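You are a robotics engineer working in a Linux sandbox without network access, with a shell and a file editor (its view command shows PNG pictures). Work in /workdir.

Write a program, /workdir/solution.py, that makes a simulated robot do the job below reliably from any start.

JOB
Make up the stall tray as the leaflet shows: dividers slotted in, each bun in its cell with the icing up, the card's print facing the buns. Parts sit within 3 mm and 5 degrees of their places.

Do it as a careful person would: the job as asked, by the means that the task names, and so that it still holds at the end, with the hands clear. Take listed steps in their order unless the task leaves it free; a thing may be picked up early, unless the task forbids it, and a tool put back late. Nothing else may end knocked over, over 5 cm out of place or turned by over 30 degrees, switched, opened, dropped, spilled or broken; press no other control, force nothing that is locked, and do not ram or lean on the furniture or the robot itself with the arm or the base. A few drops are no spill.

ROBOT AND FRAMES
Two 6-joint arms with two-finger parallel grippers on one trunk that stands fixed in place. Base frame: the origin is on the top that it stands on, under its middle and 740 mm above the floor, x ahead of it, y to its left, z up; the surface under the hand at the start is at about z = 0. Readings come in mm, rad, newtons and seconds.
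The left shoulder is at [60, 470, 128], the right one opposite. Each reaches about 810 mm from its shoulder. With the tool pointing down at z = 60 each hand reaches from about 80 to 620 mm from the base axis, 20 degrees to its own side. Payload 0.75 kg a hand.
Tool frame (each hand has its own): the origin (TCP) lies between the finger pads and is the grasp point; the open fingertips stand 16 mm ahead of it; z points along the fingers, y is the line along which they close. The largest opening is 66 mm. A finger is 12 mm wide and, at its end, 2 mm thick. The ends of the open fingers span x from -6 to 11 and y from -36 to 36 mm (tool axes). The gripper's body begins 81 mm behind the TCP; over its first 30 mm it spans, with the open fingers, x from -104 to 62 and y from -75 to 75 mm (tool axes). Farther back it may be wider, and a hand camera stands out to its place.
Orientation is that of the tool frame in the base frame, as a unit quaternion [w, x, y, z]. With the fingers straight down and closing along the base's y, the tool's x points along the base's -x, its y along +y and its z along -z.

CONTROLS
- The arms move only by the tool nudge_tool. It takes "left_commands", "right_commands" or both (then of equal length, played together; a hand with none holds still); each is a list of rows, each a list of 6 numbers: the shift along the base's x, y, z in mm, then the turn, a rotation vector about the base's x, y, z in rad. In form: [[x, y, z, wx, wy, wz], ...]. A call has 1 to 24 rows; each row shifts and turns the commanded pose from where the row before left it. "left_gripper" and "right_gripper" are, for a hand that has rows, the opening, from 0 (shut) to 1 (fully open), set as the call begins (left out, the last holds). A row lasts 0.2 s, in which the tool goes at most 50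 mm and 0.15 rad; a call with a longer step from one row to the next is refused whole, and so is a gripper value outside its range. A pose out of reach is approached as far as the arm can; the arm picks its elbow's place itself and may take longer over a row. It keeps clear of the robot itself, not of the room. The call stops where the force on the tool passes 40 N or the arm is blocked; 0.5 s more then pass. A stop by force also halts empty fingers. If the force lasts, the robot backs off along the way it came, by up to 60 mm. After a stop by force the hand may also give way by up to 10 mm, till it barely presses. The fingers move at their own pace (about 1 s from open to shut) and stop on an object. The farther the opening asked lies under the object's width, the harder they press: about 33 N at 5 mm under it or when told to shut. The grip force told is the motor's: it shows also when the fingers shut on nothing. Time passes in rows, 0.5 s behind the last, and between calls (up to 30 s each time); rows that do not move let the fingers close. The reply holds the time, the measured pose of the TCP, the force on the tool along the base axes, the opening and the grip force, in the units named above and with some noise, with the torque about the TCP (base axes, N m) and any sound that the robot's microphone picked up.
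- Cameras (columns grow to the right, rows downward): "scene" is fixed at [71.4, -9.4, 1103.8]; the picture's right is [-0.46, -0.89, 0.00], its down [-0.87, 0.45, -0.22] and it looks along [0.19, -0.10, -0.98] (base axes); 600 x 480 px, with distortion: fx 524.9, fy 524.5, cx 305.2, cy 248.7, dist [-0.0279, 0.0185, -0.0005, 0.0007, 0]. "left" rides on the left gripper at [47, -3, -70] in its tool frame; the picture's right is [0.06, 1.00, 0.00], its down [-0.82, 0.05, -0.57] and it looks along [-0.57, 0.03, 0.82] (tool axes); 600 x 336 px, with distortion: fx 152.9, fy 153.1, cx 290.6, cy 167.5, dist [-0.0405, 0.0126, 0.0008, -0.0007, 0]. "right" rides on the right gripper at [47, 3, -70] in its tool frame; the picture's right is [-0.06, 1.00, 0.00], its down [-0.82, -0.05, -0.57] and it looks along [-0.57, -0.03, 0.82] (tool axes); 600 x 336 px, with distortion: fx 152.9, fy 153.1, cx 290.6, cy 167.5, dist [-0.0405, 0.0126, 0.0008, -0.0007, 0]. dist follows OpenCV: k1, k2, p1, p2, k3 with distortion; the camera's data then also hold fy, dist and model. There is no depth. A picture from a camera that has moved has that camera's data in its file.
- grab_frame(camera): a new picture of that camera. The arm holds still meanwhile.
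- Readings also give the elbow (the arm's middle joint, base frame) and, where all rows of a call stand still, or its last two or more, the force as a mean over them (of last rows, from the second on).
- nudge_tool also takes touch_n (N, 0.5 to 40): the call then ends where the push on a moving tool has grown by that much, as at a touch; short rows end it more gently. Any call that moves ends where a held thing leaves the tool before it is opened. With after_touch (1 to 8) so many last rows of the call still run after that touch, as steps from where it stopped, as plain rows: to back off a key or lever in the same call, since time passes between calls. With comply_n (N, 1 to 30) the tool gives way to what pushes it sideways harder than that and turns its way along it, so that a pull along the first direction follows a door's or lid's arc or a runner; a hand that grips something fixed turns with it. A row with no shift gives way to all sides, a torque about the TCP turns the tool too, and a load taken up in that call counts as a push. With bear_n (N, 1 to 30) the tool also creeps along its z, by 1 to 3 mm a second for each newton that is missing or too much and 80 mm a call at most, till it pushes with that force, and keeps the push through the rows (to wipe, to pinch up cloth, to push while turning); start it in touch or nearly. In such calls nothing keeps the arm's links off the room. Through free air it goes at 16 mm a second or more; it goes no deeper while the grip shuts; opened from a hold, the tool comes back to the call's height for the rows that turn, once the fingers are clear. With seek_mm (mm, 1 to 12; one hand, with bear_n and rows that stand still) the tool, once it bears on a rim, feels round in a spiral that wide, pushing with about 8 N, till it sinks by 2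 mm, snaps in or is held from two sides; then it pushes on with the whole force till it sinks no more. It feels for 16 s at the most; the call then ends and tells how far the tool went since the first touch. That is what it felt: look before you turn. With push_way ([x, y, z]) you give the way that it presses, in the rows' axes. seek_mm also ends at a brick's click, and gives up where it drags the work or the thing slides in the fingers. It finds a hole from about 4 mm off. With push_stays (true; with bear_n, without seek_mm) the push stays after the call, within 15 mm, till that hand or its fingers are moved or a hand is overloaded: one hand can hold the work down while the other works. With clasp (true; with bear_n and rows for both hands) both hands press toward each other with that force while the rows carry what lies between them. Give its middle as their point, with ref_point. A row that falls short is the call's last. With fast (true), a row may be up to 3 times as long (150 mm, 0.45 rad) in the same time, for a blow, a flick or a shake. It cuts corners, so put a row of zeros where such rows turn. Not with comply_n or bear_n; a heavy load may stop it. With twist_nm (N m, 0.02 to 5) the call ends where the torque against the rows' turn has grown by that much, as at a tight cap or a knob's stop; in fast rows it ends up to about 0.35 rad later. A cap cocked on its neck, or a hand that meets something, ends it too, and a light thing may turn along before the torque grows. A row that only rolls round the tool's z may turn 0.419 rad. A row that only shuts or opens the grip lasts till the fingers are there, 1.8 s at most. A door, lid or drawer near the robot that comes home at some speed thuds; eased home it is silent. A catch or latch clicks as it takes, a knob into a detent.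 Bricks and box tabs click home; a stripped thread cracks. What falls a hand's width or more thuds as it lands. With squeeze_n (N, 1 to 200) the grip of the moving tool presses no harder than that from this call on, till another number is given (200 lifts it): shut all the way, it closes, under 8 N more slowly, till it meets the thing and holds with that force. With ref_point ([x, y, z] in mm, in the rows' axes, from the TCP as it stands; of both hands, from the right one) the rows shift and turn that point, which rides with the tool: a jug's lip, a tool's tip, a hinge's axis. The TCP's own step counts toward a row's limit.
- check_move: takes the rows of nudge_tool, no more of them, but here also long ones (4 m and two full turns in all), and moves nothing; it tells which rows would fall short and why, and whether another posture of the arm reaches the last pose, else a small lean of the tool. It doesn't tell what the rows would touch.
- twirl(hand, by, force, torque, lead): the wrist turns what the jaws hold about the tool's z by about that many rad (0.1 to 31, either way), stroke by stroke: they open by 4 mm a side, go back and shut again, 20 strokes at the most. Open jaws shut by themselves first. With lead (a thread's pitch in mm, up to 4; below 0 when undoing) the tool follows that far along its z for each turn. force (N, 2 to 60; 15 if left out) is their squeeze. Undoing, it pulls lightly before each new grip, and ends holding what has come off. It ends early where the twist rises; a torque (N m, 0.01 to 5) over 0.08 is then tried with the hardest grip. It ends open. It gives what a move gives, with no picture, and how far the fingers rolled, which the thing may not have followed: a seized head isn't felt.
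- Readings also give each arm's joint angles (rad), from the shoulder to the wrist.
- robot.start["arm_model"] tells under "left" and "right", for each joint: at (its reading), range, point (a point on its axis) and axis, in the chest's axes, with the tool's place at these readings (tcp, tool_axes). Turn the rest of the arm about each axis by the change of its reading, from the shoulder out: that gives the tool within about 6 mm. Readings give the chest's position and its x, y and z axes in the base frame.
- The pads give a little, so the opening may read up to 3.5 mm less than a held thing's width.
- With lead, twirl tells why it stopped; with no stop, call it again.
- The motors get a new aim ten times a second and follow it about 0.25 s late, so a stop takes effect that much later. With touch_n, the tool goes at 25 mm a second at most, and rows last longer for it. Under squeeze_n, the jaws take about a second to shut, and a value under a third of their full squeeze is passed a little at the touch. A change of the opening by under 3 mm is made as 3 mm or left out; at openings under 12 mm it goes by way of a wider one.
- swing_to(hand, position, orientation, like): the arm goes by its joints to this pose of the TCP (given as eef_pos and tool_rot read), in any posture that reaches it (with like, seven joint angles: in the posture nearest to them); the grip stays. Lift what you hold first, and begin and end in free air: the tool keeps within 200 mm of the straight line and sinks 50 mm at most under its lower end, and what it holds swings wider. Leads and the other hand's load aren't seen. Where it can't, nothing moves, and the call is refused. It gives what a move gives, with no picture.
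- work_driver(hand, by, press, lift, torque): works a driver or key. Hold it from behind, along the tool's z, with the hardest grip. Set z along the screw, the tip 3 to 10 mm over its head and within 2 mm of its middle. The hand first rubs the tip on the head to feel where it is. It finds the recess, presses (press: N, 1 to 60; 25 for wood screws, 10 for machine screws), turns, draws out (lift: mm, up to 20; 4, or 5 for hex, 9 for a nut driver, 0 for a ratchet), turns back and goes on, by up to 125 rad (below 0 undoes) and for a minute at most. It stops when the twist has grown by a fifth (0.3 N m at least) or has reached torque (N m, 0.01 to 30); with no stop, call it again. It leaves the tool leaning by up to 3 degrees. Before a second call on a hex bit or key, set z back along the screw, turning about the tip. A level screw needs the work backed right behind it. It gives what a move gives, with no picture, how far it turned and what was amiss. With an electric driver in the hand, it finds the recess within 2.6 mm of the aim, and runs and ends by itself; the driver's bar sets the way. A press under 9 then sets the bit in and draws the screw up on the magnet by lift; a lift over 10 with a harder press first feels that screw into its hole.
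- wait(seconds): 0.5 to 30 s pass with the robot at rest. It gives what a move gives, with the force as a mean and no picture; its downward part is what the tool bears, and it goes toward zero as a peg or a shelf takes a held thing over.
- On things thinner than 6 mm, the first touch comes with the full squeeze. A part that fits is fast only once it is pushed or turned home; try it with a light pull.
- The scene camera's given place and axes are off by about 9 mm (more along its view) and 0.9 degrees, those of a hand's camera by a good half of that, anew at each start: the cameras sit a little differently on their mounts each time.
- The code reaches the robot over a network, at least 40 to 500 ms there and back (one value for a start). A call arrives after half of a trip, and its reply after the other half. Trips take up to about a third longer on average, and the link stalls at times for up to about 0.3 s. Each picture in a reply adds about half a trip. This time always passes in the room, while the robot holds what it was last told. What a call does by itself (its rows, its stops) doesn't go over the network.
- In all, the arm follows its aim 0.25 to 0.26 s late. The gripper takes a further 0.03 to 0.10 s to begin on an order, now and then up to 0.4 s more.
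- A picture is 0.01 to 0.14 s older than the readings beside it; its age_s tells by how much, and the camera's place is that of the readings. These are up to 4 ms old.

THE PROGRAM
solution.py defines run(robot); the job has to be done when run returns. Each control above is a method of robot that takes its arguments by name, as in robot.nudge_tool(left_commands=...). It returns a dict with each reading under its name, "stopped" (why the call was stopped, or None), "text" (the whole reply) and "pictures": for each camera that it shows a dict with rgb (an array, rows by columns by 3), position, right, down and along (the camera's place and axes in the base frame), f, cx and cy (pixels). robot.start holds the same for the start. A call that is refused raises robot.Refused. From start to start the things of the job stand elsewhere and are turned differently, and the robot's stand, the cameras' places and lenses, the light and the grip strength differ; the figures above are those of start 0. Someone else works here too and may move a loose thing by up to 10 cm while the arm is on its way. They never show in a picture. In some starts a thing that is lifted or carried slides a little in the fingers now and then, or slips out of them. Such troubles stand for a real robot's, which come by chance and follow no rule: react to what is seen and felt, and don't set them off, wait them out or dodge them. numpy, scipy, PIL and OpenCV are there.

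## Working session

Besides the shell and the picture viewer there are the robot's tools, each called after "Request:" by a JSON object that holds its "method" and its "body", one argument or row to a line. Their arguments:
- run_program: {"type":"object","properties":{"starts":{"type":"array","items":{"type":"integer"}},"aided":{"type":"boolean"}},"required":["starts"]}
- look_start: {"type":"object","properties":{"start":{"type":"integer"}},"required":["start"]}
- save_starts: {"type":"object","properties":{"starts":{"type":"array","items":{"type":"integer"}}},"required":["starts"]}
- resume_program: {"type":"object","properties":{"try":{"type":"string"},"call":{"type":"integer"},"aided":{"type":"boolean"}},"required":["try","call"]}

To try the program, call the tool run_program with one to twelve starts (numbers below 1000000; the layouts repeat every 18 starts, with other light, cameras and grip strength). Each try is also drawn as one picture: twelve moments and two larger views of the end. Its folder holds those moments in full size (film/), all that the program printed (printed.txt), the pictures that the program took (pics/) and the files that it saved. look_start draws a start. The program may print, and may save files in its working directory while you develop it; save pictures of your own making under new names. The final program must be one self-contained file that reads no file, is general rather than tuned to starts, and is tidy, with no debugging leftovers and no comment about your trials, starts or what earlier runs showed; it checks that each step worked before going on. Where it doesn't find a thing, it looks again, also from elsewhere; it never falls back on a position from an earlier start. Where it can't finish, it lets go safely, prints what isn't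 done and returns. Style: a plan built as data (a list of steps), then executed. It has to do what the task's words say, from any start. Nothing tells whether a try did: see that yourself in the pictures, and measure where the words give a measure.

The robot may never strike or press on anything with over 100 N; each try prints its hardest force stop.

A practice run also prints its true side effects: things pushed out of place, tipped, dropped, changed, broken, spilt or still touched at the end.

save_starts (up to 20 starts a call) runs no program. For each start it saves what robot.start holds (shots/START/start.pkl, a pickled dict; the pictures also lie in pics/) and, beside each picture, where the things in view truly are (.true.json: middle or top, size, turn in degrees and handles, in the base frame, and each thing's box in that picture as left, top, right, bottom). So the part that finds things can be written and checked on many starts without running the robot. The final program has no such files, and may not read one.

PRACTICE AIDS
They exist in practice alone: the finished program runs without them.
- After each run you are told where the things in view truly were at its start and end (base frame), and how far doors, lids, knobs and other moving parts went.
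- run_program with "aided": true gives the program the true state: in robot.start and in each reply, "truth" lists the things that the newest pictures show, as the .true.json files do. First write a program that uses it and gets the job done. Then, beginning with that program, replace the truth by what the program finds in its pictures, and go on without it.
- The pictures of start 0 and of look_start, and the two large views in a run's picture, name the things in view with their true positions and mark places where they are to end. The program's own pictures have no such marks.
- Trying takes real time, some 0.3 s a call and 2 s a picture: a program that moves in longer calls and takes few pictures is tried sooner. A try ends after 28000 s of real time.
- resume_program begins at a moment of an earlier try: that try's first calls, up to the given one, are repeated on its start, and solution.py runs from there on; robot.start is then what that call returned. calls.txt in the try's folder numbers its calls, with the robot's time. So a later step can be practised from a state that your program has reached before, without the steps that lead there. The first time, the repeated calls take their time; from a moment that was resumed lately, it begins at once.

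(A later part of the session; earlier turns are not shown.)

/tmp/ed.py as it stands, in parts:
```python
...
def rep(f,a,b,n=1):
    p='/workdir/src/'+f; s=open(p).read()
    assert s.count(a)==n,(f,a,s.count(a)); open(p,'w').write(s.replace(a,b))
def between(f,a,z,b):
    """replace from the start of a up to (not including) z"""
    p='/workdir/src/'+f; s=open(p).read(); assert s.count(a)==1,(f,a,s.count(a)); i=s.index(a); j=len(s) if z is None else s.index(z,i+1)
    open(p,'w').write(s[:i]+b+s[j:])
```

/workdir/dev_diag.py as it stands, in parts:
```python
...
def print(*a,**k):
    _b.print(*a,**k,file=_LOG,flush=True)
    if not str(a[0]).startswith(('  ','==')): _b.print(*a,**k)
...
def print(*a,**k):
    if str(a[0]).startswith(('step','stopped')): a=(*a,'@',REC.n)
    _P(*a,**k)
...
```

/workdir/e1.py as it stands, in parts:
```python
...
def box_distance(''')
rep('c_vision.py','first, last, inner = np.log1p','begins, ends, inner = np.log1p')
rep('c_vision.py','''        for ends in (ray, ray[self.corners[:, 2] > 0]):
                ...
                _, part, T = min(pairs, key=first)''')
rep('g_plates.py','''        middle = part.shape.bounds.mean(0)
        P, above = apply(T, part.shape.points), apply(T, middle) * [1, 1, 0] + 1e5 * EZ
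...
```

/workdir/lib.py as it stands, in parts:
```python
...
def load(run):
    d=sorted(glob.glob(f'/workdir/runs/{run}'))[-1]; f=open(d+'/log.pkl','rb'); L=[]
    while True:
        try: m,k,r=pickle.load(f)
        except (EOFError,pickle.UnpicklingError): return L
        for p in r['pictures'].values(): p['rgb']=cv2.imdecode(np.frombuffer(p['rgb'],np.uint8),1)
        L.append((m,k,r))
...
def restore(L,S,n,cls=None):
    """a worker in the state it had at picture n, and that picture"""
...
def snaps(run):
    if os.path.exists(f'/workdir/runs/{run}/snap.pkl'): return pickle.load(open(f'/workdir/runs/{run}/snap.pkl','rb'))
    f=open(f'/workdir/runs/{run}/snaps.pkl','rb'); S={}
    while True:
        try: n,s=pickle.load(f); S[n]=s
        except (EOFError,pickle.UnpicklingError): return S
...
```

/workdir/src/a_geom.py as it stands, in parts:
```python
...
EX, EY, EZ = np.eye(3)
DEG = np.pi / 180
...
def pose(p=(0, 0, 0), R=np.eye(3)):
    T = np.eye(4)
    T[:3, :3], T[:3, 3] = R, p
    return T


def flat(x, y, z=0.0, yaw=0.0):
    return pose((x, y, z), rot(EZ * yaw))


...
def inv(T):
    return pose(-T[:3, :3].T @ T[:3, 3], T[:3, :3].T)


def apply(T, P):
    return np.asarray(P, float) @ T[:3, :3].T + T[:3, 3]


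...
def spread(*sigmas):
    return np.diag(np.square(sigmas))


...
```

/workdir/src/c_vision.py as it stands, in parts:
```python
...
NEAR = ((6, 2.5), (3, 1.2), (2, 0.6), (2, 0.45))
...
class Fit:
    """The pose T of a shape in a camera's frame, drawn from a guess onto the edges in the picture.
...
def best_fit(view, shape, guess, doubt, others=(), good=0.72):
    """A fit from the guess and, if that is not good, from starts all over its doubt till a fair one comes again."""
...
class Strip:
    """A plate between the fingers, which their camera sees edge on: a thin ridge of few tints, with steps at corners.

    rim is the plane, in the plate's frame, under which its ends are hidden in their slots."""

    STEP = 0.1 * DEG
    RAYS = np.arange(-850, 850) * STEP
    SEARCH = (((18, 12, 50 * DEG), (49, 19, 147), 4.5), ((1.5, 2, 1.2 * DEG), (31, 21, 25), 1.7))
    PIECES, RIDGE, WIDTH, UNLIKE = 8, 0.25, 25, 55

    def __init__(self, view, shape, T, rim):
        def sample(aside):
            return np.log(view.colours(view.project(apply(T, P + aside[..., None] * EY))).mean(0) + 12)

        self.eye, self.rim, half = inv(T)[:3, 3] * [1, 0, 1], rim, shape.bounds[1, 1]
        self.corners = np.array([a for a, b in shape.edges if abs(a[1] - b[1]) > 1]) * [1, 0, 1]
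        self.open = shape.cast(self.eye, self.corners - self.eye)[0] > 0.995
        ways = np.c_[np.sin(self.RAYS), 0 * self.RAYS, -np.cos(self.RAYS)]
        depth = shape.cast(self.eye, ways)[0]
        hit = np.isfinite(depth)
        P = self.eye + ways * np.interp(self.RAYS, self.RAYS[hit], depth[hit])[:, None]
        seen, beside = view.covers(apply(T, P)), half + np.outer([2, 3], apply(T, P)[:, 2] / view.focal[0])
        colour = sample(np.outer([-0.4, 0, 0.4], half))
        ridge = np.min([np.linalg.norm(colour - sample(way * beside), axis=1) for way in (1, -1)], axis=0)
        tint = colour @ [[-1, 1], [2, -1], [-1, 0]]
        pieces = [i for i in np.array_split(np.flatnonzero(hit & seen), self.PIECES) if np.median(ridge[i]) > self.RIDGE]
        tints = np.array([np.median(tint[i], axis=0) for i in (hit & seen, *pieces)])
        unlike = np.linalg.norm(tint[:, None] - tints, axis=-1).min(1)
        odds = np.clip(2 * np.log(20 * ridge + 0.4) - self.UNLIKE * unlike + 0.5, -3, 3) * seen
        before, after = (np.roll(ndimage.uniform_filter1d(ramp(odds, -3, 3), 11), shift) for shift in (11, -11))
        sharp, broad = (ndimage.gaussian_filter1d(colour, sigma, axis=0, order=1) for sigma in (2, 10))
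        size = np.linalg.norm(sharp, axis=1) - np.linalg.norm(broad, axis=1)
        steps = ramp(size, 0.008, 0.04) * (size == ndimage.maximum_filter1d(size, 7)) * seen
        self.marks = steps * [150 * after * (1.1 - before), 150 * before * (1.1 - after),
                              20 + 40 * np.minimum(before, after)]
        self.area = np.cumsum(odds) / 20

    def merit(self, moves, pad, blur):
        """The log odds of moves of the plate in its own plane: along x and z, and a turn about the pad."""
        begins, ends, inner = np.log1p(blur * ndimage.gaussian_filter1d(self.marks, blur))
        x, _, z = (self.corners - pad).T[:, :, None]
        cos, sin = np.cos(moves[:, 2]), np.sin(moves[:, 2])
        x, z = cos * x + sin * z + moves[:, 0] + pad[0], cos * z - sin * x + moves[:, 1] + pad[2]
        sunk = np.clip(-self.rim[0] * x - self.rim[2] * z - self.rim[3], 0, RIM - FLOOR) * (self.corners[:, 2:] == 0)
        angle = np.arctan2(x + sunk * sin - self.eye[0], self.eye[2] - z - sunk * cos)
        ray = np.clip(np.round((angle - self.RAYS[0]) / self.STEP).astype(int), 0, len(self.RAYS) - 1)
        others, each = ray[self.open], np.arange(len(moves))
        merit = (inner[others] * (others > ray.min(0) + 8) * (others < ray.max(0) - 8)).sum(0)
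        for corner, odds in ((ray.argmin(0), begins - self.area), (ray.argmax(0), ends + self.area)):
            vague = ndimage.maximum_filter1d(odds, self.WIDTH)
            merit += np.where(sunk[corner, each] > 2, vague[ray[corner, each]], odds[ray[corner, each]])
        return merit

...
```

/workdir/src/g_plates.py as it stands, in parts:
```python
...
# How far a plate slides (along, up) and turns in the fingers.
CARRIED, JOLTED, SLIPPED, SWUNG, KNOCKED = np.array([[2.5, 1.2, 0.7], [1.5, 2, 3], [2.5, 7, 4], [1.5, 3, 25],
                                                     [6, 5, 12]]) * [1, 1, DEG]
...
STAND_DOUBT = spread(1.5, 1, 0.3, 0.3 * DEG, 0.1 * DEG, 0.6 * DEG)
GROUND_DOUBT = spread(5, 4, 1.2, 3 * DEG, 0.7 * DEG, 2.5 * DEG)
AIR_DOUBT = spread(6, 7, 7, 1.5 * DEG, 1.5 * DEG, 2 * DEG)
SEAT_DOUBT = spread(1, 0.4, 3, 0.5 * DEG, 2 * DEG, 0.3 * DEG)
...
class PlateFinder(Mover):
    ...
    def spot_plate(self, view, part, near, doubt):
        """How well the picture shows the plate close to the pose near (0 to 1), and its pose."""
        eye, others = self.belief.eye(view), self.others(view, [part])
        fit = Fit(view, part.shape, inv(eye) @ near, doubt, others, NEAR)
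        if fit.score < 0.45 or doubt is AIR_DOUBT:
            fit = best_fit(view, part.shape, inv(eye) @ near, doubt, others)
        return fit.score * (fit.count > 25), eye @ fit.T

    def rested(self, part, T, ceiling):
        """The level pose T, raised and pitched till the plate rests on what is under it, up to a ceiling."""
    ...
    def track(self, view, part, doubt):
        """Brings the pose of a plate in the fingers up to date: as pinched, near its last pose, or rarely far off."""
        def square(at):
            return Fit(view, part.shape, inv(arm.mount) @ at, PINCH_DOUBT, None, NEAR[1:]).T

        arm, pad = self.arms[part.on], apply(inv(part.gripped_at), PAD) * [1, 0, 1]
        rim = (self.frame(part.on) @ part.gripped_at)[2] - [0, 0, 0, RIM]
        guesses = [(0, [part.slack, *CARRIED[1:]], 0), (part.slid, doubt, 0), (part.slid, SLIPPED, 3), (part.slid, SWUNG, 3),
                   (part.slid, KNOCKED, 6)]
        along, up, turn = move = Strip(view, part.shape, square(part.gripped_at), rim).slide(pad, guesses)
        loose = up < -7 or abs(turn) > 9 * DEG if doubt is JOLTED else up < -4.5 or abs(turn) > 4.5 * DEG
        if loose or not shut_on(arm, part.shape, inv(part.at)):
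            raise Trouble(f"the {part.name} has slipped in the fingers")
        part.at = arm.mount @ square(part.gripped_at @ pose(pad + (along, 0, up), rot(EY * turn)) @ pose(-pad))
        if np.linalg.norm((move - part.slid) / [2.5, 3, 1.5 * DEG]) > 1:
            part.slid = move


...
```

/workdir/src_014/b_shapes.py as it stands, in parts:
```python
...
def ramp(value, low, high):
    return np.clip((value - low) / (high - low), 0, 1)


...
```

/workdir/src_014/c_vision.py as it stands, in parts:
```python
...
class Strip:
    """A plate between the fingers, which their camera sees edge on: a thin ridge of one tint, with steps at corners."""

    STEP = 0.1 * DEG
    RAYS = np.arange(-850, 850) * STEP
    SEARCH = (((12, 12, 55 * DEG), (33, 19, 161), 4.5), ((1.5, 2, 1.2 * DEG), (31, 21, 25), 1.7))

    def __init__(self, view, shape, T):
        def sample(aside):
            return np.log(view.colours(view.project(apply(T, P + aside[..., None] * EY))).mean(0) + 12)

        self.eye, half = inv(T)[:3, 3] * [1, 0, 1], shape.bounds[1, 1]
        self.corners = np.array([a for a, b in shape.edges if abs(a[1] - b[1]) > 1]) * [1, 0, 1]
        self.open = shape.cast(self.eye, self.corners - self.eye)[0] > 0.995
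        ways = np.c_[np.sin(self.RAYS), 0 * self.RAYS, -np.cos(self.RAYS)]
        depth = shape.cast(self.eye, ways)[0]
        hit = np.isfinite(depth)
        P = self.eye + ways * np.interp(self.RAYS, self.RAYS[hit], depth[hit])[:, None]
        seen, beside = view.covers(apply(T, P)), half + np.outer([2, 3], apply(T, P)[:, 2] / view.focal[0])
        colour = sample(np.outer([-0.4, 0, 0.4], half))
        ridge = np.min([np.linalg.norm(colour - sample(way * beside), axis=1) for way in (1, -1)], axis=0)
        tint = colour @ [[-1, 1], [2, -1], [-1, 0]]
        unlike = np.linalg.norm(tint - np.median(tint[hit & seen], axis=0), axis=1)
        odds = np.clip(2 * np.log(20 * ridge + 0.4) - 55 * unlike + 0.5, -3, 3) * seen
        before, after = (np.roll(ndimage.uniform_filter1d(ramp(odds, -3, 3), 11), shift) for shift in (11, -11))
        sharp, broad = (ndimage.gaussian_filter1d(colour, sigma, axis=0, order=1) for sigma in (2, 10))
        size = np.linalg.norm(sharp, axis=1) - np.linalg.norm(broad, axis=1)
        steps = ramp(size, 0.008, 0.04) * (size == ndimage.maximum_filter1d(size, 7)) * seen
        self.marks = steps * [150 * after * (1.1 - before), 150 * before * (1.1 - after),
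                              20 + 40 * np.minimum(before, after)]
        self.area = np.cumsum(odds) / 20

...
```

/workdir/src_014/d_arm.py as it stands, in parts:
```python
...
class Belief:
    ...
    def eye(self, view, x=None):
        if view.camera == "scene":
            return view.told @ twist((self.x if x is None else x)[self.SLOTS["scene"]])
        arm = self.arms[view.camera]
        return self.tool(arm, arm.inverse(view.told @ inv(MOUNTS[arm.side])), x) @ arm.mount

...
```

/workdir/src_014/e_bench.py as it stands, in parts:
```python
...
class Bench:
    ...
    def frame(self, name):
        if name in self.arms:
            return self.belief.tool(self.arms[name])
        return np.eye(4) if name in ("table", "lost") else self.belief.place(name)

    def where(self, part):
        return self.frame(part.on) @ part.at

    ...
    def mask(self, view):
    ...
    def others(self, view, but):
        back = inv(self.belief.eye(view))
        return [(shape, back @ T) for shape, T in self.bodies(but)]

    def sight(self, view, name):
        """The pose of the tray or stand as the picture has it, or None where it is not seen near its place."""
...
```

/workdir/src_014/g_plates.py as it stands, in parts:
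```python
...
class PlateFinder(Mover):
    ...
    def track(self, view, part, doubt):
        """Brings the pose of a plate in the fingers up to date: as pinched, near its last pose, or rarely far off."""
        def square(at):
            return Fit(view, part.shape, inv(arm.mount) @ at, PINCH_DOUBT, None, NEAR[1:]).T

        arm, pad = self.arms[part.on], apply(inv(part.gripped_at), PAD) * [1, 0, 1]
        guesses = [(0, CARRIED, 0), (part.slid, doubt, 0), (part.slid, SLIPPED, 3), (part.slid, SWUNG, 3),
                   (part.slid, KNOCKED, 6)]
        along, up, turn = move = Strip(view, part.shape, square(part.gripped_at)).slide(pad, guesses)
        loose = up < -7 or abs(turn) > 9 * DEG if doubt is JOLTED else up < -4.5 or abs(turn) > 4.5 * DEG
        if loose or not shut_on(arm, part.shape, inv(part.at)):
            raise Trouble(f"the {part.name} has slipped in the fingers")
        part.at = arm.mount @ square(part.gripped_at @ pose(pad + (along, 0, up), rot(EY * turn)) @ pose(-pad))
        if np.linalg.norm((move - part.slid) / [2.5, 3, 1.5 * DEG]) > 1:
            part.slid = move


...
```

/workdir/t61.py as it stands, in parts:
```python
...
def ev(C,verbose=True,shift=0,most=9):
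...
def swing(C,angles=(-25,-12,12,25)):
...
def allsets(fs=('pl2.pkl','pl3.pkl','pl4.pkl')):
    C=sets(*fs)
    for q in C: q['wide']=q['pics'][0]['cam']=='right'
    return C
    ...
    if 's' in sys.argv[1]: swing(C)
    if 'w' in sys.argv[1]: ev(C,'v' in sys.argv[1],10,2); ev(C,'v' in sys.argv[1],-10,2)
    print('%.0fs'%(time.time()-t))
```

```bash
cd /workdir && tail -45 src/i_job.py; cat t40.py t63.py
```

```text
            goal = self.see(view, "tray") @ place
            T = self.spot_bun(view, part, goal, (4, 4, 0.3))
            return T is not None and np.linalg.norm(gap(T, goal)[:2]) < 3.5

        def look_at(T, height):
            arm = min(self.arms.values(), key=lambda arm: np.linalg.norm(arm.shoulder - T[:3, 3]))
            self.park(self.other(arm))
            return self.overlook(arm, *T[:2, 3], height)

        whole = look_at(self.frame("tray"), 170)
        doubted = [number for number, (action, _, place) in enumerate(PLAN)
                   if action == "fill" and not in_place(whole, self.chosen[number], place)]
        for number in doubted:
            part, place = self.chosen[number], PLAN[number][2]
            if not in_place(look_at(self.where(part), 130), part, place):
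                self.done.remove(number)
                self.carry_out(number)

    def finish(self):
        """Puts down on the table what the hands still hold, and takes them clear."""
        self.get_clear()
        for arm in self.arms.values():
            for part in self.on(arm.side):
                if isinstance(part.shape, Dome):
                    self.put_aside(arm, part)
                else:
                    self.stand_up(arm, part, self.standing_place(arm, part, [inv(part.gripped_at)]))
                self.get_clear()


def run(robot):
    worker = Worker(robot)
    try:
        worker.get_bearings()
        for number in range(len(PLAN)):
            worker.carry_out(number)
        worker.review()
    except (Trouble, robot.Refused) as trouble:
        print("stopped:", trouble)
    try:
        worker.finish()
    except (Trouble, robot.Refused) as trouble:
        print("stopped:", trouble)
    left = [f"{name} (step {number + 1})" for number, (_, name, _) in enumerate(PLAN) if number not in worker.done]
    print("not done: " + ", ".join(left) if left else "the tray is made up")
from lib import *
SH=[LONG,CARD,SHORT,SHORT,SHORT]
class Pic(dict):
    def __missing__(p,k):
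        v=View(p['cam'],dict(p['pic'],rgb=cv2.imdecode(p['pic']['rgb'],1))); v.free=np.unpackbits(p['free']).reshape(v.free.shape); return v
def sets(*fs):
    C=[q for f in fs for q in pickle.load(open(f,'rb'))]
    for q in C: q['pics']=[Pic(p) for p in q['pics']]
    return C
def holder(q):
    part=Part('p',SH[q['k']],q['pics'][0]['cam'],q['at0']); part.gripped_at=q['at0']
    return part,type('B',(),{'arms':{part.on:type('A',(),{'mount':q['mount'],'opening':np.ptp(part.shape.bounds[:,1])-1})}})()
def handed(q): return q['pics'][0]['caller']=='hand_over'
def ev(C,most=7,verbose=True):
    E=[]; sw=0
    for i,q in enumerate(C):
        part,me=holder(q); o=[]
        if handed(q): continue
        for p in [p for p in q["pics"] if p["caller"] not in("take_plate","lift_plate")][:most]:
            try: PlateHandler.track(me,p['v'],part,JOLTED if p['jolt'] else CARRIED)
            except Trouble: o.append('%d SWUNG/%s'%(p['n'],p['tilt'])); sw+=1; continue
            tilt=np.degrees(np.arccos(min(part.at[:3,2]@p['up'],1))); dt=tilt-p['tilt'] if p['tilt'] is not None else 0
            e=np.zeros(3) if p['true'] is None else apply(inv(part.at),p['true'])-part.shape.bounds.mean(0)
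            if p['true'] is not None: E.append((q['k']==1,e[0],e[2],dt))
            if max(abs(e[0]),abs(e[2]))>2.2 or abs(dt)>2.5: o.append('%d%s(%.0f,%.0f,%.0f/%s)'%(p['n'],'J'*p['jolt'],e[0],e[2],tilt,p['tilt']))
        if o and verbose: print(q['run'][1:].replace('_start',':'),'LCSSS'[q['k']],part.on[0],'lean %.0f'%np.degrees(np.arccos(-q['at0'][2,2])),*o)
    E=np.array(E)
    for k in (0,1): print('card' if k else 'div',(E[:,0]==k).sum(),np.percentile(np.abs(E[E[:,0]==k,1:]),[75,95],0).ravel(),'mean',E[E[:,0]==k,1:].mean(0),end=' ')
    print('swung',sw)
def swing(C):
    """belief turned back by a: the plate seems to have swung by a"""
    for a in (-25,-15,15,25):
        hit={0:[],1:[],2:[]}
        for q in C:
            if handed(q): continue
            for p in q['pics'][:2]:
                part,me=holder(q); way=np.sign(inv(q['at0'])[0,3]); pad=apply(inv(q['at0']),TIP-7*EZ)*[1,0,1]
                part.at=part.gripped_at=q['at0']@pose(pad,rot(EY*way*a*DEG))@pose(-pad)
                try: PlateHandler.track(me,p['v'],part,CARRIED); hit[min(q['k'],2)].append(0)
                except Trouble: hit[min(q['k'],2)].append(1)
        print(a,{k:'%d/%d'%(sum(h),len(h)) for k,h in hit.items()})
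if __name__=='__main__':
    C=sets(*sys.argv[1:]); ev(C); swing(C)
from lib import *
for d in sorted(glob.glob('runs/01[2-9]_*')):
    run=d[5:]; S=snaps(run); ns=sorted(S); hs=[n for n in ns if S[n]['caller']=='hand_over']
    if not hs: continue
    L=load(run)
    for n in hs:
        b,v=restore(L,S,n); part=next((p for p in b.parts if p.on==v.camera),None)
        if part is None or part.gripped_at is None or np.shape(part.gripped_at)!=(4,4): continue
        part.at=S[ns[ns.index(n)+1]]['parts'][b.parts.index(part)][2]; at0=part.at; o=[]; b0=restore(L,S,n)[0]; b0.parts[b.parts.index(part)].at=at0
        for m in ns[ns.index(n):ns.index(n)+4]:
            c,v=restore(L,S,m)
            for k in b.arms: b.arms[k].q,b.arms[k].opening=c.arms[k].q,c.arms[k].opening
            b.mask(v); seen=''.join(k[0] for k in('tray','stand') if b.sight(v,k) is not None)
            if m==n: o.append(seen); continue
            if m==ns[ns.index(n)+1]:
                w=gap(b.where(part),b0.where(b0.parts[b.parts.index(part)]))
                tr=[t for x in ns[:ns.index(m)+1] for t in S[x]['truth'] if 'tray' in t['name']][-1:]; ts=[t for t in S[m]['truth'] if part.name in t['name'] and t['centre'][2]>60]
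                if tr and ts:
                    true=apply(b.frame('tray')@inv(flat(*tr[0]['centre'][:2],0,tr[0]['yaw']*DEG)@flat(0,-8.1)),ts[0]['centre']); o.append('true-prior %s'%(apply(inv(b.where(part)),true)-part.shape.bounds.mean(0)).round(0))
                o.append('change %s'%(untwist(inv(inv(b.belief.eye(v))@b.where(part))@inv(c.belief.eye(v))@c.where(c.parts[b.parts.index(part)]))[:3].round(0)))
            sc,T=b.spot_plate(v,part,b.where(part),spread(3,3,3,DEG,DEG,DEG))
            o.append('| %s %.2f %s'%(seen,sc,(apply(inv(b.where(part))@T,part.shape.bounds.mean(0))-part.shape.bounds.mean(0)).round(0)))
        print(run[1:].replace('_start',':'),n,part.name[:2],*o,flush=True)
```

```bash
cd /workdir && cat ed.py && python3 - <<'E'
from ed import *
rep('c_vision.py','''        pieces = [i for i in np.array_split(np.flatnonzero(hit & seen), self.PIECES) if np.median(ridge[i]) > self.RIDGE]
        tints = np.array([np.median(tint[i], axis=0) for i in (hit & seen, *pieces)])
        unlike = np.linalg.norm(tint[:, None] - tints, axis=-1).min(1)
        odds = np.clip(2 * np.log(20 * ridge + 0.4) - self.UNLIKE * unlike + 0.5, -3, 3) * seen
''','''        unlike = np.linalg.norm(tint - np.median(tint[hit & seen], axis=0), axis=1)
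        odds = np.clip(2 * np.log(20 * ridge + 0.4) - 55 * unlike + 0.5, -3, 3) * seen
''')
rep('c_vision.py','''    PIECES, RIDGE, WIDTH, UNLIKE = 8, 0.25, 25, 55
''','')
rep('c_vision.py','odds, self.WIDTH)','odds, 25)')
rep('c_vision.py','ridge of few tints','ridge of one tint')
E
time python3 t61.py evsw; python3 t62.py 14:4/50 14:4/69 14:6/200 14:6/215
```

```text
import sys
def rep(f,a,b,n=1):
    p='/workdir/src/'+f; s=open(p).read()
    assert s.count(a)==n,(f,a,s.count(a)); open(p,'w').write(s.replace(a,b))
def between(f,a,z,b):
    """replace from the start of a up to (not including) z"""
    p='/workdir/src/'+f; s=open(p).read(); assert s.count(a)==1,(f,a,s.count(a)); i=s.index(a); j=len(s) if z is None else s.index(z,i+1)
    open(p,'w').write(s[:i]+b+s[j:])
12:5 L l 21(2,-4,2/4) 23(1,-3,3/2) 25(1,-4,4/2)
12:7 L l 44J(1,5,2/0)
13:1 S l 67J(2,-6,1/1) 76J(1,-1,3/0)
13:1 C l 146(-1,-3,10/9) 148(-2,-3,10/9) 155J(0,-3,11/10) 158J(-2,-3,2/1) 164J(-1,-4,4/2) 167J(-1,-3,2/1)
13:3 L l 38J(1,3,1/2)
13:7 S l 62J(10,2,3/0)
13:7 C l 164J(3,-2,2/1)
13:8 S l 116(0,0,0/5)
13:9 S r 133(1,7,1/1) 135(2,5,4/5) 137(2,6,5/5) 139(2,4,6/4) 142J(2,4,9/6) 145J(-0,4,4/1) 147J(0,4,3/0)
14:11 S l 144J(3,-1,2/1)
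14:13 L l 29J(-0,3,1/2) 32J(-0,4,0/2)
14:15 S l 52(4,-1,6/6)
14:3 L l 21(-1,-4,2/5)
14:3 C l 224J(2,-3,3/4)
14:6 L r 46(0,4,2/1) 50(0,3,3/4) 57J(-0,3,3/4) 60J(-0,3,0/2)
14:6 C r 215(3,-8,0/13)
14:6 C r 230(6,1,1/1) 232(7,3,10/9) 237J(2,-3,14/10) 241J(6,3,7/7) 245J(-1,-0,4/0)
14:6 C r 262(-3,-1,10/7) 264(-3,-2,10/6)
div 473 [0.95 0.84 0.63 1.76 2.47 1.67] card 123 [1.5  1.77 0.63 2.76 3.   2.57] 
alarms 12:1/51(0/21) 12:3/77(1/30) 13:3/55(8/5) 14:3/23(3/1) 14:3/101(0/5) 14:4/50(5/5) 14:4/69(5/5) 14:6/185(9/9)
-25 22/23 20/20 27/58 | -12 22/23 19/20 51/58 | 12 23/23 16/20 56/58 | 25 22/23 20/20 54/58 | 
12:5 L l 21(2,-4,2/4) 23(1,-4,3/2)
12:10 L l 21(-8,1,1/1) 23(-10,1,3/2)
13:3 S l 55(1,-10,7/5)
13:8 S l 116(0,0,0/5)
13:8 S r 143(-3,-1,1/0) 145(-3,-2,7/5)
13:9 S r 133(1,7,1/1) 135(2,6,5/5)
14:3 L l 21(-1,-4,2/5) 23(-1,-3,2/1)
14:3 S l 101(-2,-2,1/5)
14:6 L r 46(0,3,2/1)
14:6 C r 181(-4,-3,1/0) 183(-3,-3,11/10)
14:6 C r 215(-17,-8,0/13)
14:6 C r 260(8,-2,0/3)
div 160 [0.95 0.9  0.61 1.6  2.22 1.12] card 39 [1.65 1.83 0.76 4.72 2.9  2.7 ] 
alarms 12:1/51(0/21) 12:3/77(1/30) 13:1/146(10/9) 13:3/57(13/10) 14:4/50(5/5) 14:4/69(5/5) 14:6/262(11/7)
12:5 L l 21(2,-4,2/4) 23(1,-3,3/2)
13:1 C l 146(-1,-3,10/9)
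13:3 S l 55(1,-10,7/5)
13:8 S l 116(0,0,0/5)
13:9 S r 133(1,7,1/1) 135(35,9,4/5)
14:3 L l 21(-1,-4,2/5) 23(-1,-3,2/1)
14:3 C l 209(2,-5,0/3) 211(3,-4,11/7)
14:4 S l 69(31,-2,6/5)
14:6 L r 46(0,3,2/1)
14:6 C r 181(-2,-3,0/0)
14:6 C r 230(-1,-3,0/1)
14:6 C r 262(-3,-1,10/7)
div 161 [0.92 0.91 0.67 1.55 2.27 1.06] card 40 [1.52 2.05 0.68 2.46 3.43 2.97] 
alarms 12:1/51(0/21) 12:3/77(1/30) 13:3/57(13/10) 14:3/101(0/5) 14:6/215(0/13)
120s
real	2m0.539s
user	1m48.852s
sys	0m11.427s
```

View /workdir/v/a.png

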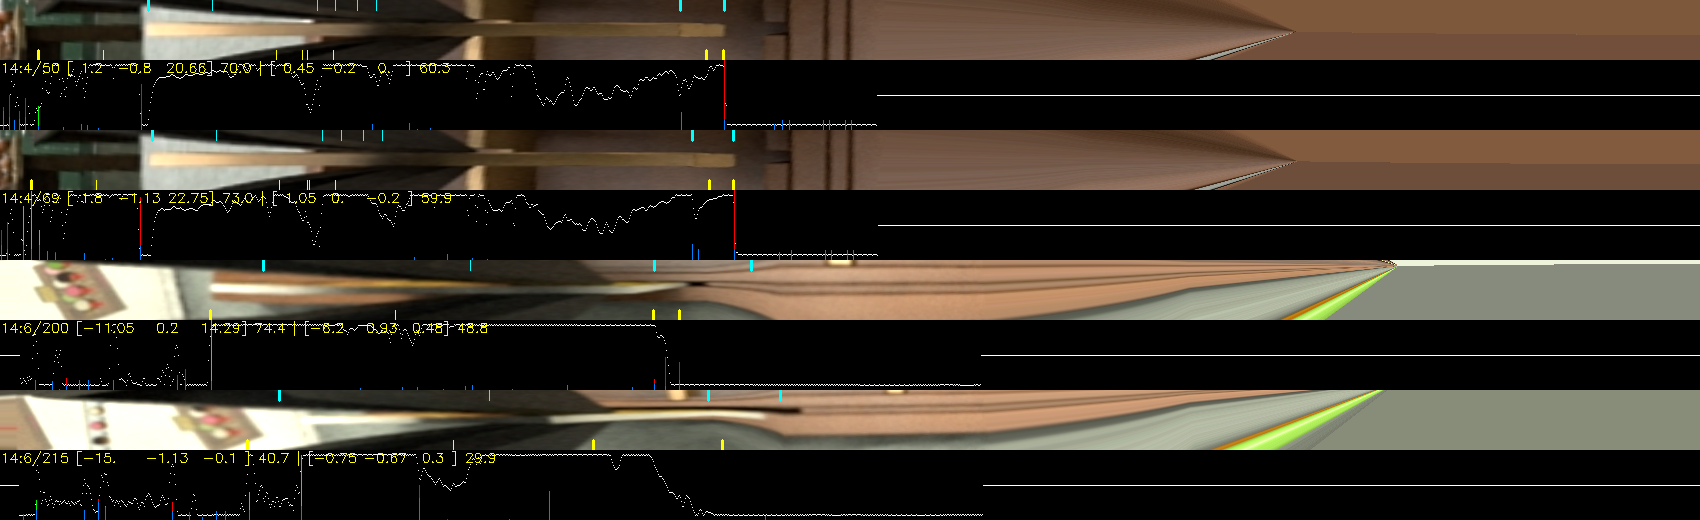

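```bash
cd /workdir && python3 - <<'E'
from ed import *
rep('c_vision.py','''        self.area = np.cumsum(odds) / 20
''','''        self.area, self.breaks = np.cumsum(odds) / 20, np.cumsum(self.K * steps * ramp(size, *self.R))
''')
rep('c_vision.py','''        for corner, odds in ((ray.argmin(0), begins - self.area), (ray.argmax(0), ends + self.area)):
''','''        begins += ndimage.maximum_filter1d(self.breaks, 21) - self.area
        ends -= ndimage.minimum_filter1d(self.breaks, 21) - self.area
        for corner, odds in ((ray.argmin(0), begins), (ray.argmax(0), ends)):
''')
rep('c_vision.py','''    STEP = 0.1 * DEG
''','''    STEP = 0.1 * DEG
    K, R = 12, (0.08, 0.2)
''')
E
cat > t64.py <<'E'
from t61 import *
C=allsets()
for a in sys.argv[1:]:
    Strip.K,*Strip.R=eval(a); print(a); ev(C,False); swing(C,(12,25))
E
(python3 t64.py 12,.08,.2 20,.12,.3 > o1.txt &  python3 t64.py 10,.05,.12 20,.08,.2 > o2.txt; wait); cat o1.txt o2.txt
```

```text
12,.08,.2
div 475 [0.95 0.83 0.63 1.79 2.3  1.5 ] card 123 [1.5  1.73 0.63 2.76 3.   2.57] 
alarms 12:1/51(0/21) 12:3/77(1/30) 13:3/55(8/5) 14:3/23(3/1) 14:3/101(0/5) 14:6/185(9/9)
12 23/23 17/20 57/58 | 25 22/23 20/20 55/58 | 
20,.12,.3
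div 475 [0.95 0.84 0.63 1.76 2.45 1.67] card 123 [1.5  1.73 0.63 2.76 3.   2.57] 
alarms 12:1/51(0/21) 12:3/77(1/30) 13:3/55(8/5) 14:3/23(3/1) 14:3/101(0/5) 14:6/185(9/9)
12 23/23 17/20 57/58 | 25 22/23 20/20 55/58 | 
10,.05,.12
div 475 [0.95 0.82 0.63 1.81 2.05 1.5 ] card 123 [1.5  1.73 0.63 2.76 3.   2.57] 
alarms 12:1/51(0/21) 12:3/77(1/30) 13:3/55(8/5) 14:3/23(3/1) 14:3/101(0/5) 14:6/185(9/9)
12 23/23 17/20 57/58 | 25 22/23 20/20 55/58 | 
20,.08,.2
div 469 [0.95 0.83 0.63 1.83 2.06 1.5 ] card 123 [1.5  1.73 0.63 2.76 3.   2.57] 
alarms 12:1/51(0/21) 12:3/77(1/30) 12:9/59(2/0) 13:3/55(8/5) 14:3/23(3/1) 14:3/101(0/5) 14:4/33(1/0) 14:6/185(9/9)
12 23/23 17/20 58/58 | 25 22/23 20/20 55/58 | 
```

```bash
cd /workdir && python3 - <<'E'
from ed import *
rep('c_vision.py','''    K, R = 12, (0.08, 0.2)
''','')
rep('c_vision.py','np.cumsum(self.K * steps * ramp(size, *self.R))','np.cumsum(12 * steps * ramp(size, 0.06, 0.16))')
E
time python3 t63.py
```

```text
12:10 46 sh s true-prior [-2.  3. -2.] change [ 5. -3.  8.] | s 0.65 [ -1. -11.  -0.] | s 0.67 [  0. -12.   1.] | s 0.18 [ 0. -5. -0.]
12:10 58 sh s true-prior [ 1.  0. -1.] change [ 0. -0. -0.] | ts 0.39 [-1.  5.  1.] | ts 0.34 [-3.  5. -6.] | ts 0.45 [ 6. -0. -2.]
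12:10 93 sh t true-prior [-2. -3.  1.] change [ 3.  2. -1.] | ts 0.79 [-3. -2.  2.] | ts 0.65 [-3. -1. -1.] | t 0.56 [-1. -1.  1.]
12:10 105 sh t true-prior [ 1. -1. -0.] change [0. 0. 0.] | ts 0.40 [-6.  5. -2.] | ts 0.32 [8. 4. 6.] | ts 0.38 [1. 6. 4.]
12:10 147 sh t true-prior [-2. -4.  0.] change [ 2.  0. -0.] | t 0.78 [-4. -4.  1.] | t 0.64 [ 0. -4. -0.] | t 0.62 [-3. -3.  2.]
12:10 159 sh t true-prior [ 1.  0. -2.] change [0. 0. 0.] | t 0.42 [-1.  0. -1.] | t 0.57 [-1.  0. -1.] | t 0.61 [-1.  0. -1.]
12:10 195 ca t true-prior [-0.  1.  2.] change [2. 6. 0.] | ts 0.52 [-1.  0.  2.] | ts 0.59 [ 1. -2.  2.] | ts 0.78 [ 2. -0.  4.]
12:10 207 ca ts true-prior [-3. -1. -3.] change [ 0. -0. -0.] | t 0.55 [2. 0. 3.] | t 0.49 [ 2.  0. -0.] | t 0.52 [-1.  0. -0.]
12:6 23 lo s true-prior [ 1. -1.  0.] change [-6. -4.  1.] | ts 0.63 [-0.  3.  3.] | ts 0.82 [-4.  2.  1.] | ts 0.81 [-3.  2.  0.]
12:6 35 lo s change [-0.  0.  0.] | ts 0.72 [ 1.  0. -1.] | ts 0.71 [ 2.  0. -0.] | ts 0.74 [ 1.  0. -1.]
12:6 150 ca t true-prior [0. 3. 1.] change [ 1. -0.  1.] | ts 0.60 [1. 2. 4.] | ts 0.45 [-1.  0. 10.] | ts 0.49 [1. 1. 3.]
12:6 161 ca t true-prior [0. 3. 1.] change [ 1. -0.  0.] | ts 0.62 [0. 1. 2.] | ts 0.54 [2. 1. 4.] | ts 0.53 [1. 1. 4.]
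12:6 173 ca ts true-prior [-2.  1. -5.] change [0. 0. 0.] | ts 0.63 [-1.  0. -4.] | ts 0.64 [ 3. -1.  4.] | ts 0.53 [-2.  0. -4.]
12:9 139 sh t true-prior [ 1. -1. -0.] change [-2.  1. -4.] | ts 0.76 [ 2.  0. -0.] | ts 0.84 [-0. -0. -1.] | t 0.72 [ 2. -0. -2.]
12:9 151 sh t change [ 0. -0.  0.] | t 0.49 [2. 8. 2.] | t 0.50 [-2.  8.  1.] | t 0.53 [-8. -0. -4.]
13:14 139 sh t true-prior [ 0. -1. -0.] change [ 2. -3.  4.] | t 0.52 [ 1. -0.  0.] | ts 0.67 [ 1. -1. -0.] | s 0.70 [ 4. -0. -3.]
13:14 162 sh t true-prior [ 1. -1.  0.] change [ 2. -3.  3.] | t 0.54 [ 1. -0. -1.] | ts 0.66 [ 1. -1. -0.] | s 0.70 [ 4. -0. -4.]
13:14 185 sh t true-prior [-0.  0. -1.] change [ 2. -3.  4.] | t 0.52 [ 0.  1. -0.] | ts 0.65 [ 0. -2. -0.] | s 0.71 [ 2. -0. -3.]
13:14 208 sh t true-prior [ 0. -2.  1.] change [ 2. -3.  3.] | t 0.50 [-0. -1. -0.] | ts 0.69 [ 2. -1.  0.] | s 0.70 [ 3. -0. -4.]
13:14 231 sh t true-prior [ 1. -1.  0.] change [ 2. -3.  4.] | t 0.57 [ 0. -1. -0.] | ts 0.67 [ 1. -1. -0.] | s 0.70 [ 1. -0. -5.]
13:14 254 sh t true-prior [-1. -1.  1.] change [ 2. -3.  4.] | t 0.55 [-0. -1. -0.] | ts 0.67 [-0. -1. -1.] | s 0.66 [ 5.  0. -2.]
13:14 277 sh t true-prior [-0. -2.  2.] change [ 2. -3.  4.] | t 0.52 [-2. -2. -0.] | ts 0.67 [ 1. -1. -0.] | s 0.71 [ 1. -0. -6.]
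13:14 300 sh t true-prior [ 0. -1.  1.] change [ 2. -2.  3.] | t 0.51 [ 1.  0. -1.]
13:6 23 lo s true-prior [ 0. -1.  2.] change [-1.  8. -2.] | ts 0.77 [-0. -1.  2.] | ts 0.68 [-2. -2.  3.] | ts 0.73 [-0. -2.  3.]
13:8 116 sh t true-prior [-3.  0. -5.] change [1. 2. 0.] | t 0.64 [-1.  1. -3.] | t 0.67 [-1.  2. -3.] | ts 0.70 [-0.  1. -4.]
13:9 103 sh t true-prior [-1. -1.  1.] change [ 1.  5. -1.] | t 0.57 [-0. -1.  2.] | t 0.81 [ 1. -0. -0.] | t 0.82 [ 0. -1. -0.]
14:6 22 lo s true-prior [-0. -1.  1.] change [-2.  7. -2.] | ts 0.79 [ 1. -1.  2.] | ts 0.67 [-2. -2.  4.] | ts 0.56 [ 0. -1.  3.]
14:6 157 ca t true-prior [-2.  2.  0.] change [ 1. -0.  0.] | ts 0.51 [0. 1. 3.] | ts 0.50 [0. 0. 3.] | ts 0.56 [13.  1. 12.]
real	1m36.004s
user	1m30.786s
sys	0m4.898s
```

```bash
cd /workdir && python3 - <<'E'
from ed import *
rep('g_plates.py','''        guesses = [(0, [part.slack, *CARRIED[1:]], 0), (part.slid, doubt, 0), (part.slid, SLIPPED, 3), (part.slid, SWUNG, 3),
''','''        guesses = [(0, CARRIED, 0), (part.slid, doubt, 0), (part.slid, SLIPPED, 3), (part.slid, SWUNG, 3),
''')
rep('g_plates.py','[[2.5, 1.2, 0.7], [1.5, 2, 3]','[[3.0, 1.2, 0.7], [1.5, 2, 3]')
rep('c_vision.py','(((18, 12, 50 * DEG), (49, 19, 147), 4.5)','(((15, 12, 50 * DEG), (41, 19, 147), 4.5)')
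between('g_plates.py','''        eye, others = self.belief.eye(view), self.others(view, [part])
        fit = Fit(view, part.shape, inv(eye) @ near, doubt, others, NEAR)''','''        return fit.score * (fit.count > 25)''','''        eye, others = self.belief.eye(view), self.others(view, [part])
        guess, shifts = inv(eye) @ near, np.linspace(-2.2, 2.2, 7) if part.on in self.arms else [0]
        fit = max((Fit(view, part.shape, guess, doubt, others, NEAR, guess @ pose(shift * doubt[1, 1] ** 0.5 * EY))
                   for shift in shifts), key=lambda fit: fit.score)
        if fit.score < 0.45 and part.on not in self.arms:
            fit = best_fit(view, part.shape, guess, doubt, others)
''')
rep('g_plates.py','AIR_DOUBT = spread(6, 7, 7, 1.5 * DEG, 1.5 * DEG, 2 * DEG)','AIR_DOUBT = spread(2, 5, 2, 1.5 * DEG, 1 * DEG, 2 * DEG)')
E
sed -i "s/if 'w' in sys.argv\[1\]: ev(C,'v' in sys.argv\[1\],10,2); ev(C,'v' in sys.argv\[1\],-10,2)/if 'w' in sys.argv[1]: ev(C,'v' in sys.argv[1],5,2); ev(C,'v' in sys.argv[1],-5,2)/" t61.py
cat > t65.py <<'E'
from lib import *
for d in sorted(glob.glob('runs/01[2-9]_*')):
    run=d[5:]; S=snaps(run); ns=sorted(S); hs=[n for n in ns if S[n]['caller']=='hand_over']
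    if not hs: continue
    L=load(run)
    for n in hs[:3] if '14' in run[4:] else hs:
        b,v=restore(L,S,n); part=next((p for p in b.parts if p.on==v.camera),None)
        if part is None or part.gripped_at is None or np.shape(part.gripped_at)!=(4,4): continue
        part.at=S[ns[ns.index(n)+1]]['parts'][b.parts.index(part)][2]; o=[]; true=None
        for j,m in enumerate(ns[ns.index(n):ns.index(n)+4]):
            c,v=restore(L,S,m)
            for k in b.arms: b.arms[k].q,b.arms[k].opening=c.arms[k].q,c.arms[k].opening
            b.mask(v)
            if j<2: o.append(''.join(k[0] for k in('tray','stand') if b.sight(v,k) is not None))
            if j==0: continue
            if j==1:
                tr=[t for x in ns[:ns.index(m)+1] for t in S[x]['truth'] if 'tray' in t['name']][-1:]; ts=[t for t in S[m]['truth'] if part.name in t['name'] and t['centre'][2]>60]
                if tr and ts:
                    true=apply(b.frame('tray')@inv(flat(*tr[0]['centre'][:2],0,tr[0]['yaw']*DEG)@flat(0,-8.1)),ts[0]['centre']); o.append('%s'%(apply(inv(b.where(part)),true)-part.shape.bounds.mean(0)).round(0))
            sc,T=b.spot_plate(v,part,b.where(part),AIR_DOUBT if j==1 else STAND_DOUBT)
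            if sc>.3: part.at=inv(b.frame(part.on))@T
            o.append('| %.2f %s'%(sc,'' if true is None else (apply(inv(T),true)-part.shape.bounds.mean(0)).round(0)))
        print(run[1:].replace('_start',':'),n,part.name[:2],*o,flush=True)
E
(python3 t61.py esw > o1.txt & python3 t65.py > o2.txt; wait); cat o1.txt o2.txt
```

```text
div 470 [0.96 0.83 0.64 1.8  2.06 1.5 ] card 127 [1.51 1.74 0.74 2.76 3.45 3.75] 
alarms 12:1/51(0/21) 12:3/77(1/30) 12:9/59(2/0) 13:3/55(8/5) 14:3/23(3/1) 14:3/101(0/5) 14:6/200(5/6)
-25 21/23 20/20 27/58 | -12 21/23 19/20 51/58 | 12 23/23 17/20 57/58 | 25 22/23 20/20 55/58 | 
div 157 [0.9  0.88 0.6  1.47 2.26 1.09] card 35 [1.41 1.96 0.58 2.41 2.73 2.77] 
alarms 12:1/51(0/21) 12:3/77(1/30) 12:9/59(2/0) 13:3/55(8/5) 14:3/23(3/1) 14:3/101(0/5) 14:3/209(0/3) 14:6/181(0/0) 14:6/230(0/1)
div 160 [0.86 0.79 0.67 1.45 2.15 1.21] card 40 [1.64 1.88 0.54 2.24 2.43 2.79] 
alarms 12:1/51(0/21) 12:3/77(1/30) 13:3/55(8/5) 14:3/101(0/5) 14:6/215(0/13)
108s
12:10 46 sh s s [-2.  3. -2.] | 0.64 [-2. 14. -1.] | 0.67 [-2. 15. -1.] | 0.48 [-1. 15. -1.]
12:10 58 sh s ts [ 1.  0. -1.] | 0.38 [ 1. -5. -2.] | 0.42 [-6.  7. 16.] | 0.40 [-6.  7. 26.]
12:10 93 sh t ts [-2. -3.  1.] | 0.79 [ 1. -1. -1.] | 0.63 [ 0. -1. -0.] | 0.58 [-0. -2. -1.]
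12:10 105 sh t ts [ 1. -1. -0.] | 0.29 [ 1. -7. -0.] | 0.20 [-3. -1. 12.] | 0.25 [-3. -1. 20.]
12:10 147 sh t t [-2. -4.  0.] | 0.78 [ 1. -0. -1.] | 0.63 [ 0. -0. -1.] | 0.59 [ 1. -0. -1.]
12:10 159 sh t t [ 1.  0. -2.] | 0.41 [2. 0. 1.] | 0.57 [ 6.  2. 15.] | 0.61 [ 8.  4. 25.]
12:10 195 ca t ts [-0.  1.  2.] | 0.52 [ 1.  0. -0.] | 0.57 [ 1.  1. -0.] | 0.77 [ 0.  1. -1.]
12:10 207 ca ts t [-3. -1. -3.] | 0.53 [-5. -1. -3.] | 0.49 [-11.  -1.   9.] | 0.52 [-11.  -2.  16.]
12:6 23 lo s ts [ 1. -1.  0.] | 0.64 [ 1. -4. -2.] | 0.80 [ 3. -3. -2.] | 0.71 [ 4. -3. -2.]
12:6 35 lo s ts | 0.71  | 0.71  | 0.73 
12:6 150 ca t ts [0. 3. 1.] | 0.59 [-0.  1. -2.] | 0.45 [-0.  1. -2.] | 0.50 [ 0.  2. -2.]
12:6 161 ca t ts [0. 3. 1.] | 0.61 [ 0.  2. -1.] | 0.51 [ 1.  1. -1.] | 0.53 [ 1.  1. -1.]
12:6 173 ca ts ts [-2.  1. -5.] | 0.63 [ 0.  0. -2.] | 0.59 [-5. -1. 12.] | 0.55 [-8. -2. 22.]
12:9 139 sh t ts [ 1. -1. -0.] | 0.77 [-0. -1. -0.] | 0.85 [-0. -0. -0.] | 0.75 [-1. -0.  0.]
12:9 151 sh t t | 0.52  | 0.42  | 0.57 
13:14 139 sh t t [ 0. -1. -0.] | 0.52 [-0. -1. -1.] | 0.67 [ -39. -470.  -64.] | 0.62 [ -73. -456.   21.]
13:14 162 sh t t [ 1. -1.  0.] | 0.54 [ 0. -1.  0.] | 0.65 [ -35. -468.  -66.] | 0.59 [ -71. -455.   23.]
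13:14 185 sh t t [-0.  0. -1.] | 0.52 [-0. -1. -1.] | 0.67 [ -38. -469.  -60.] | 0.67 [ -69. -457.   20.]
13:6 23 lo s ts [ 0. -1.  2.] | 0.77 [-0. -0. -0.] | 0.65 [ 0.  1. -0.] | 0.72 [ 0.  1. -0.]
13:8 116 sh t t [-3.  0. -5.] | 0.65 [-2. -1. -3.] | 0.64 [-2. -1. -3.] | 0.66 [-3. -1. -3.]
13:9 103 sh t t [-1. -1.  1.] | 0.61 [0. 0. 1.] | 0.79 [-1. -2.  1.] | 0.79 [-1. -2.  1.]
14:6 22 lo s ts [-0. -1.  1.] | 0.79 [-1.  0. -0.] | 0.62 [-1.  1. -0.] | 0.52 [-1.  1. -1.]
14:6 157 ca t ts [-2.  2.  0.] | 0.50 [-2.  1. -2.] | 0.48 [-2.  2. -2.] | 0.36 [-3.  1. -2.]
```

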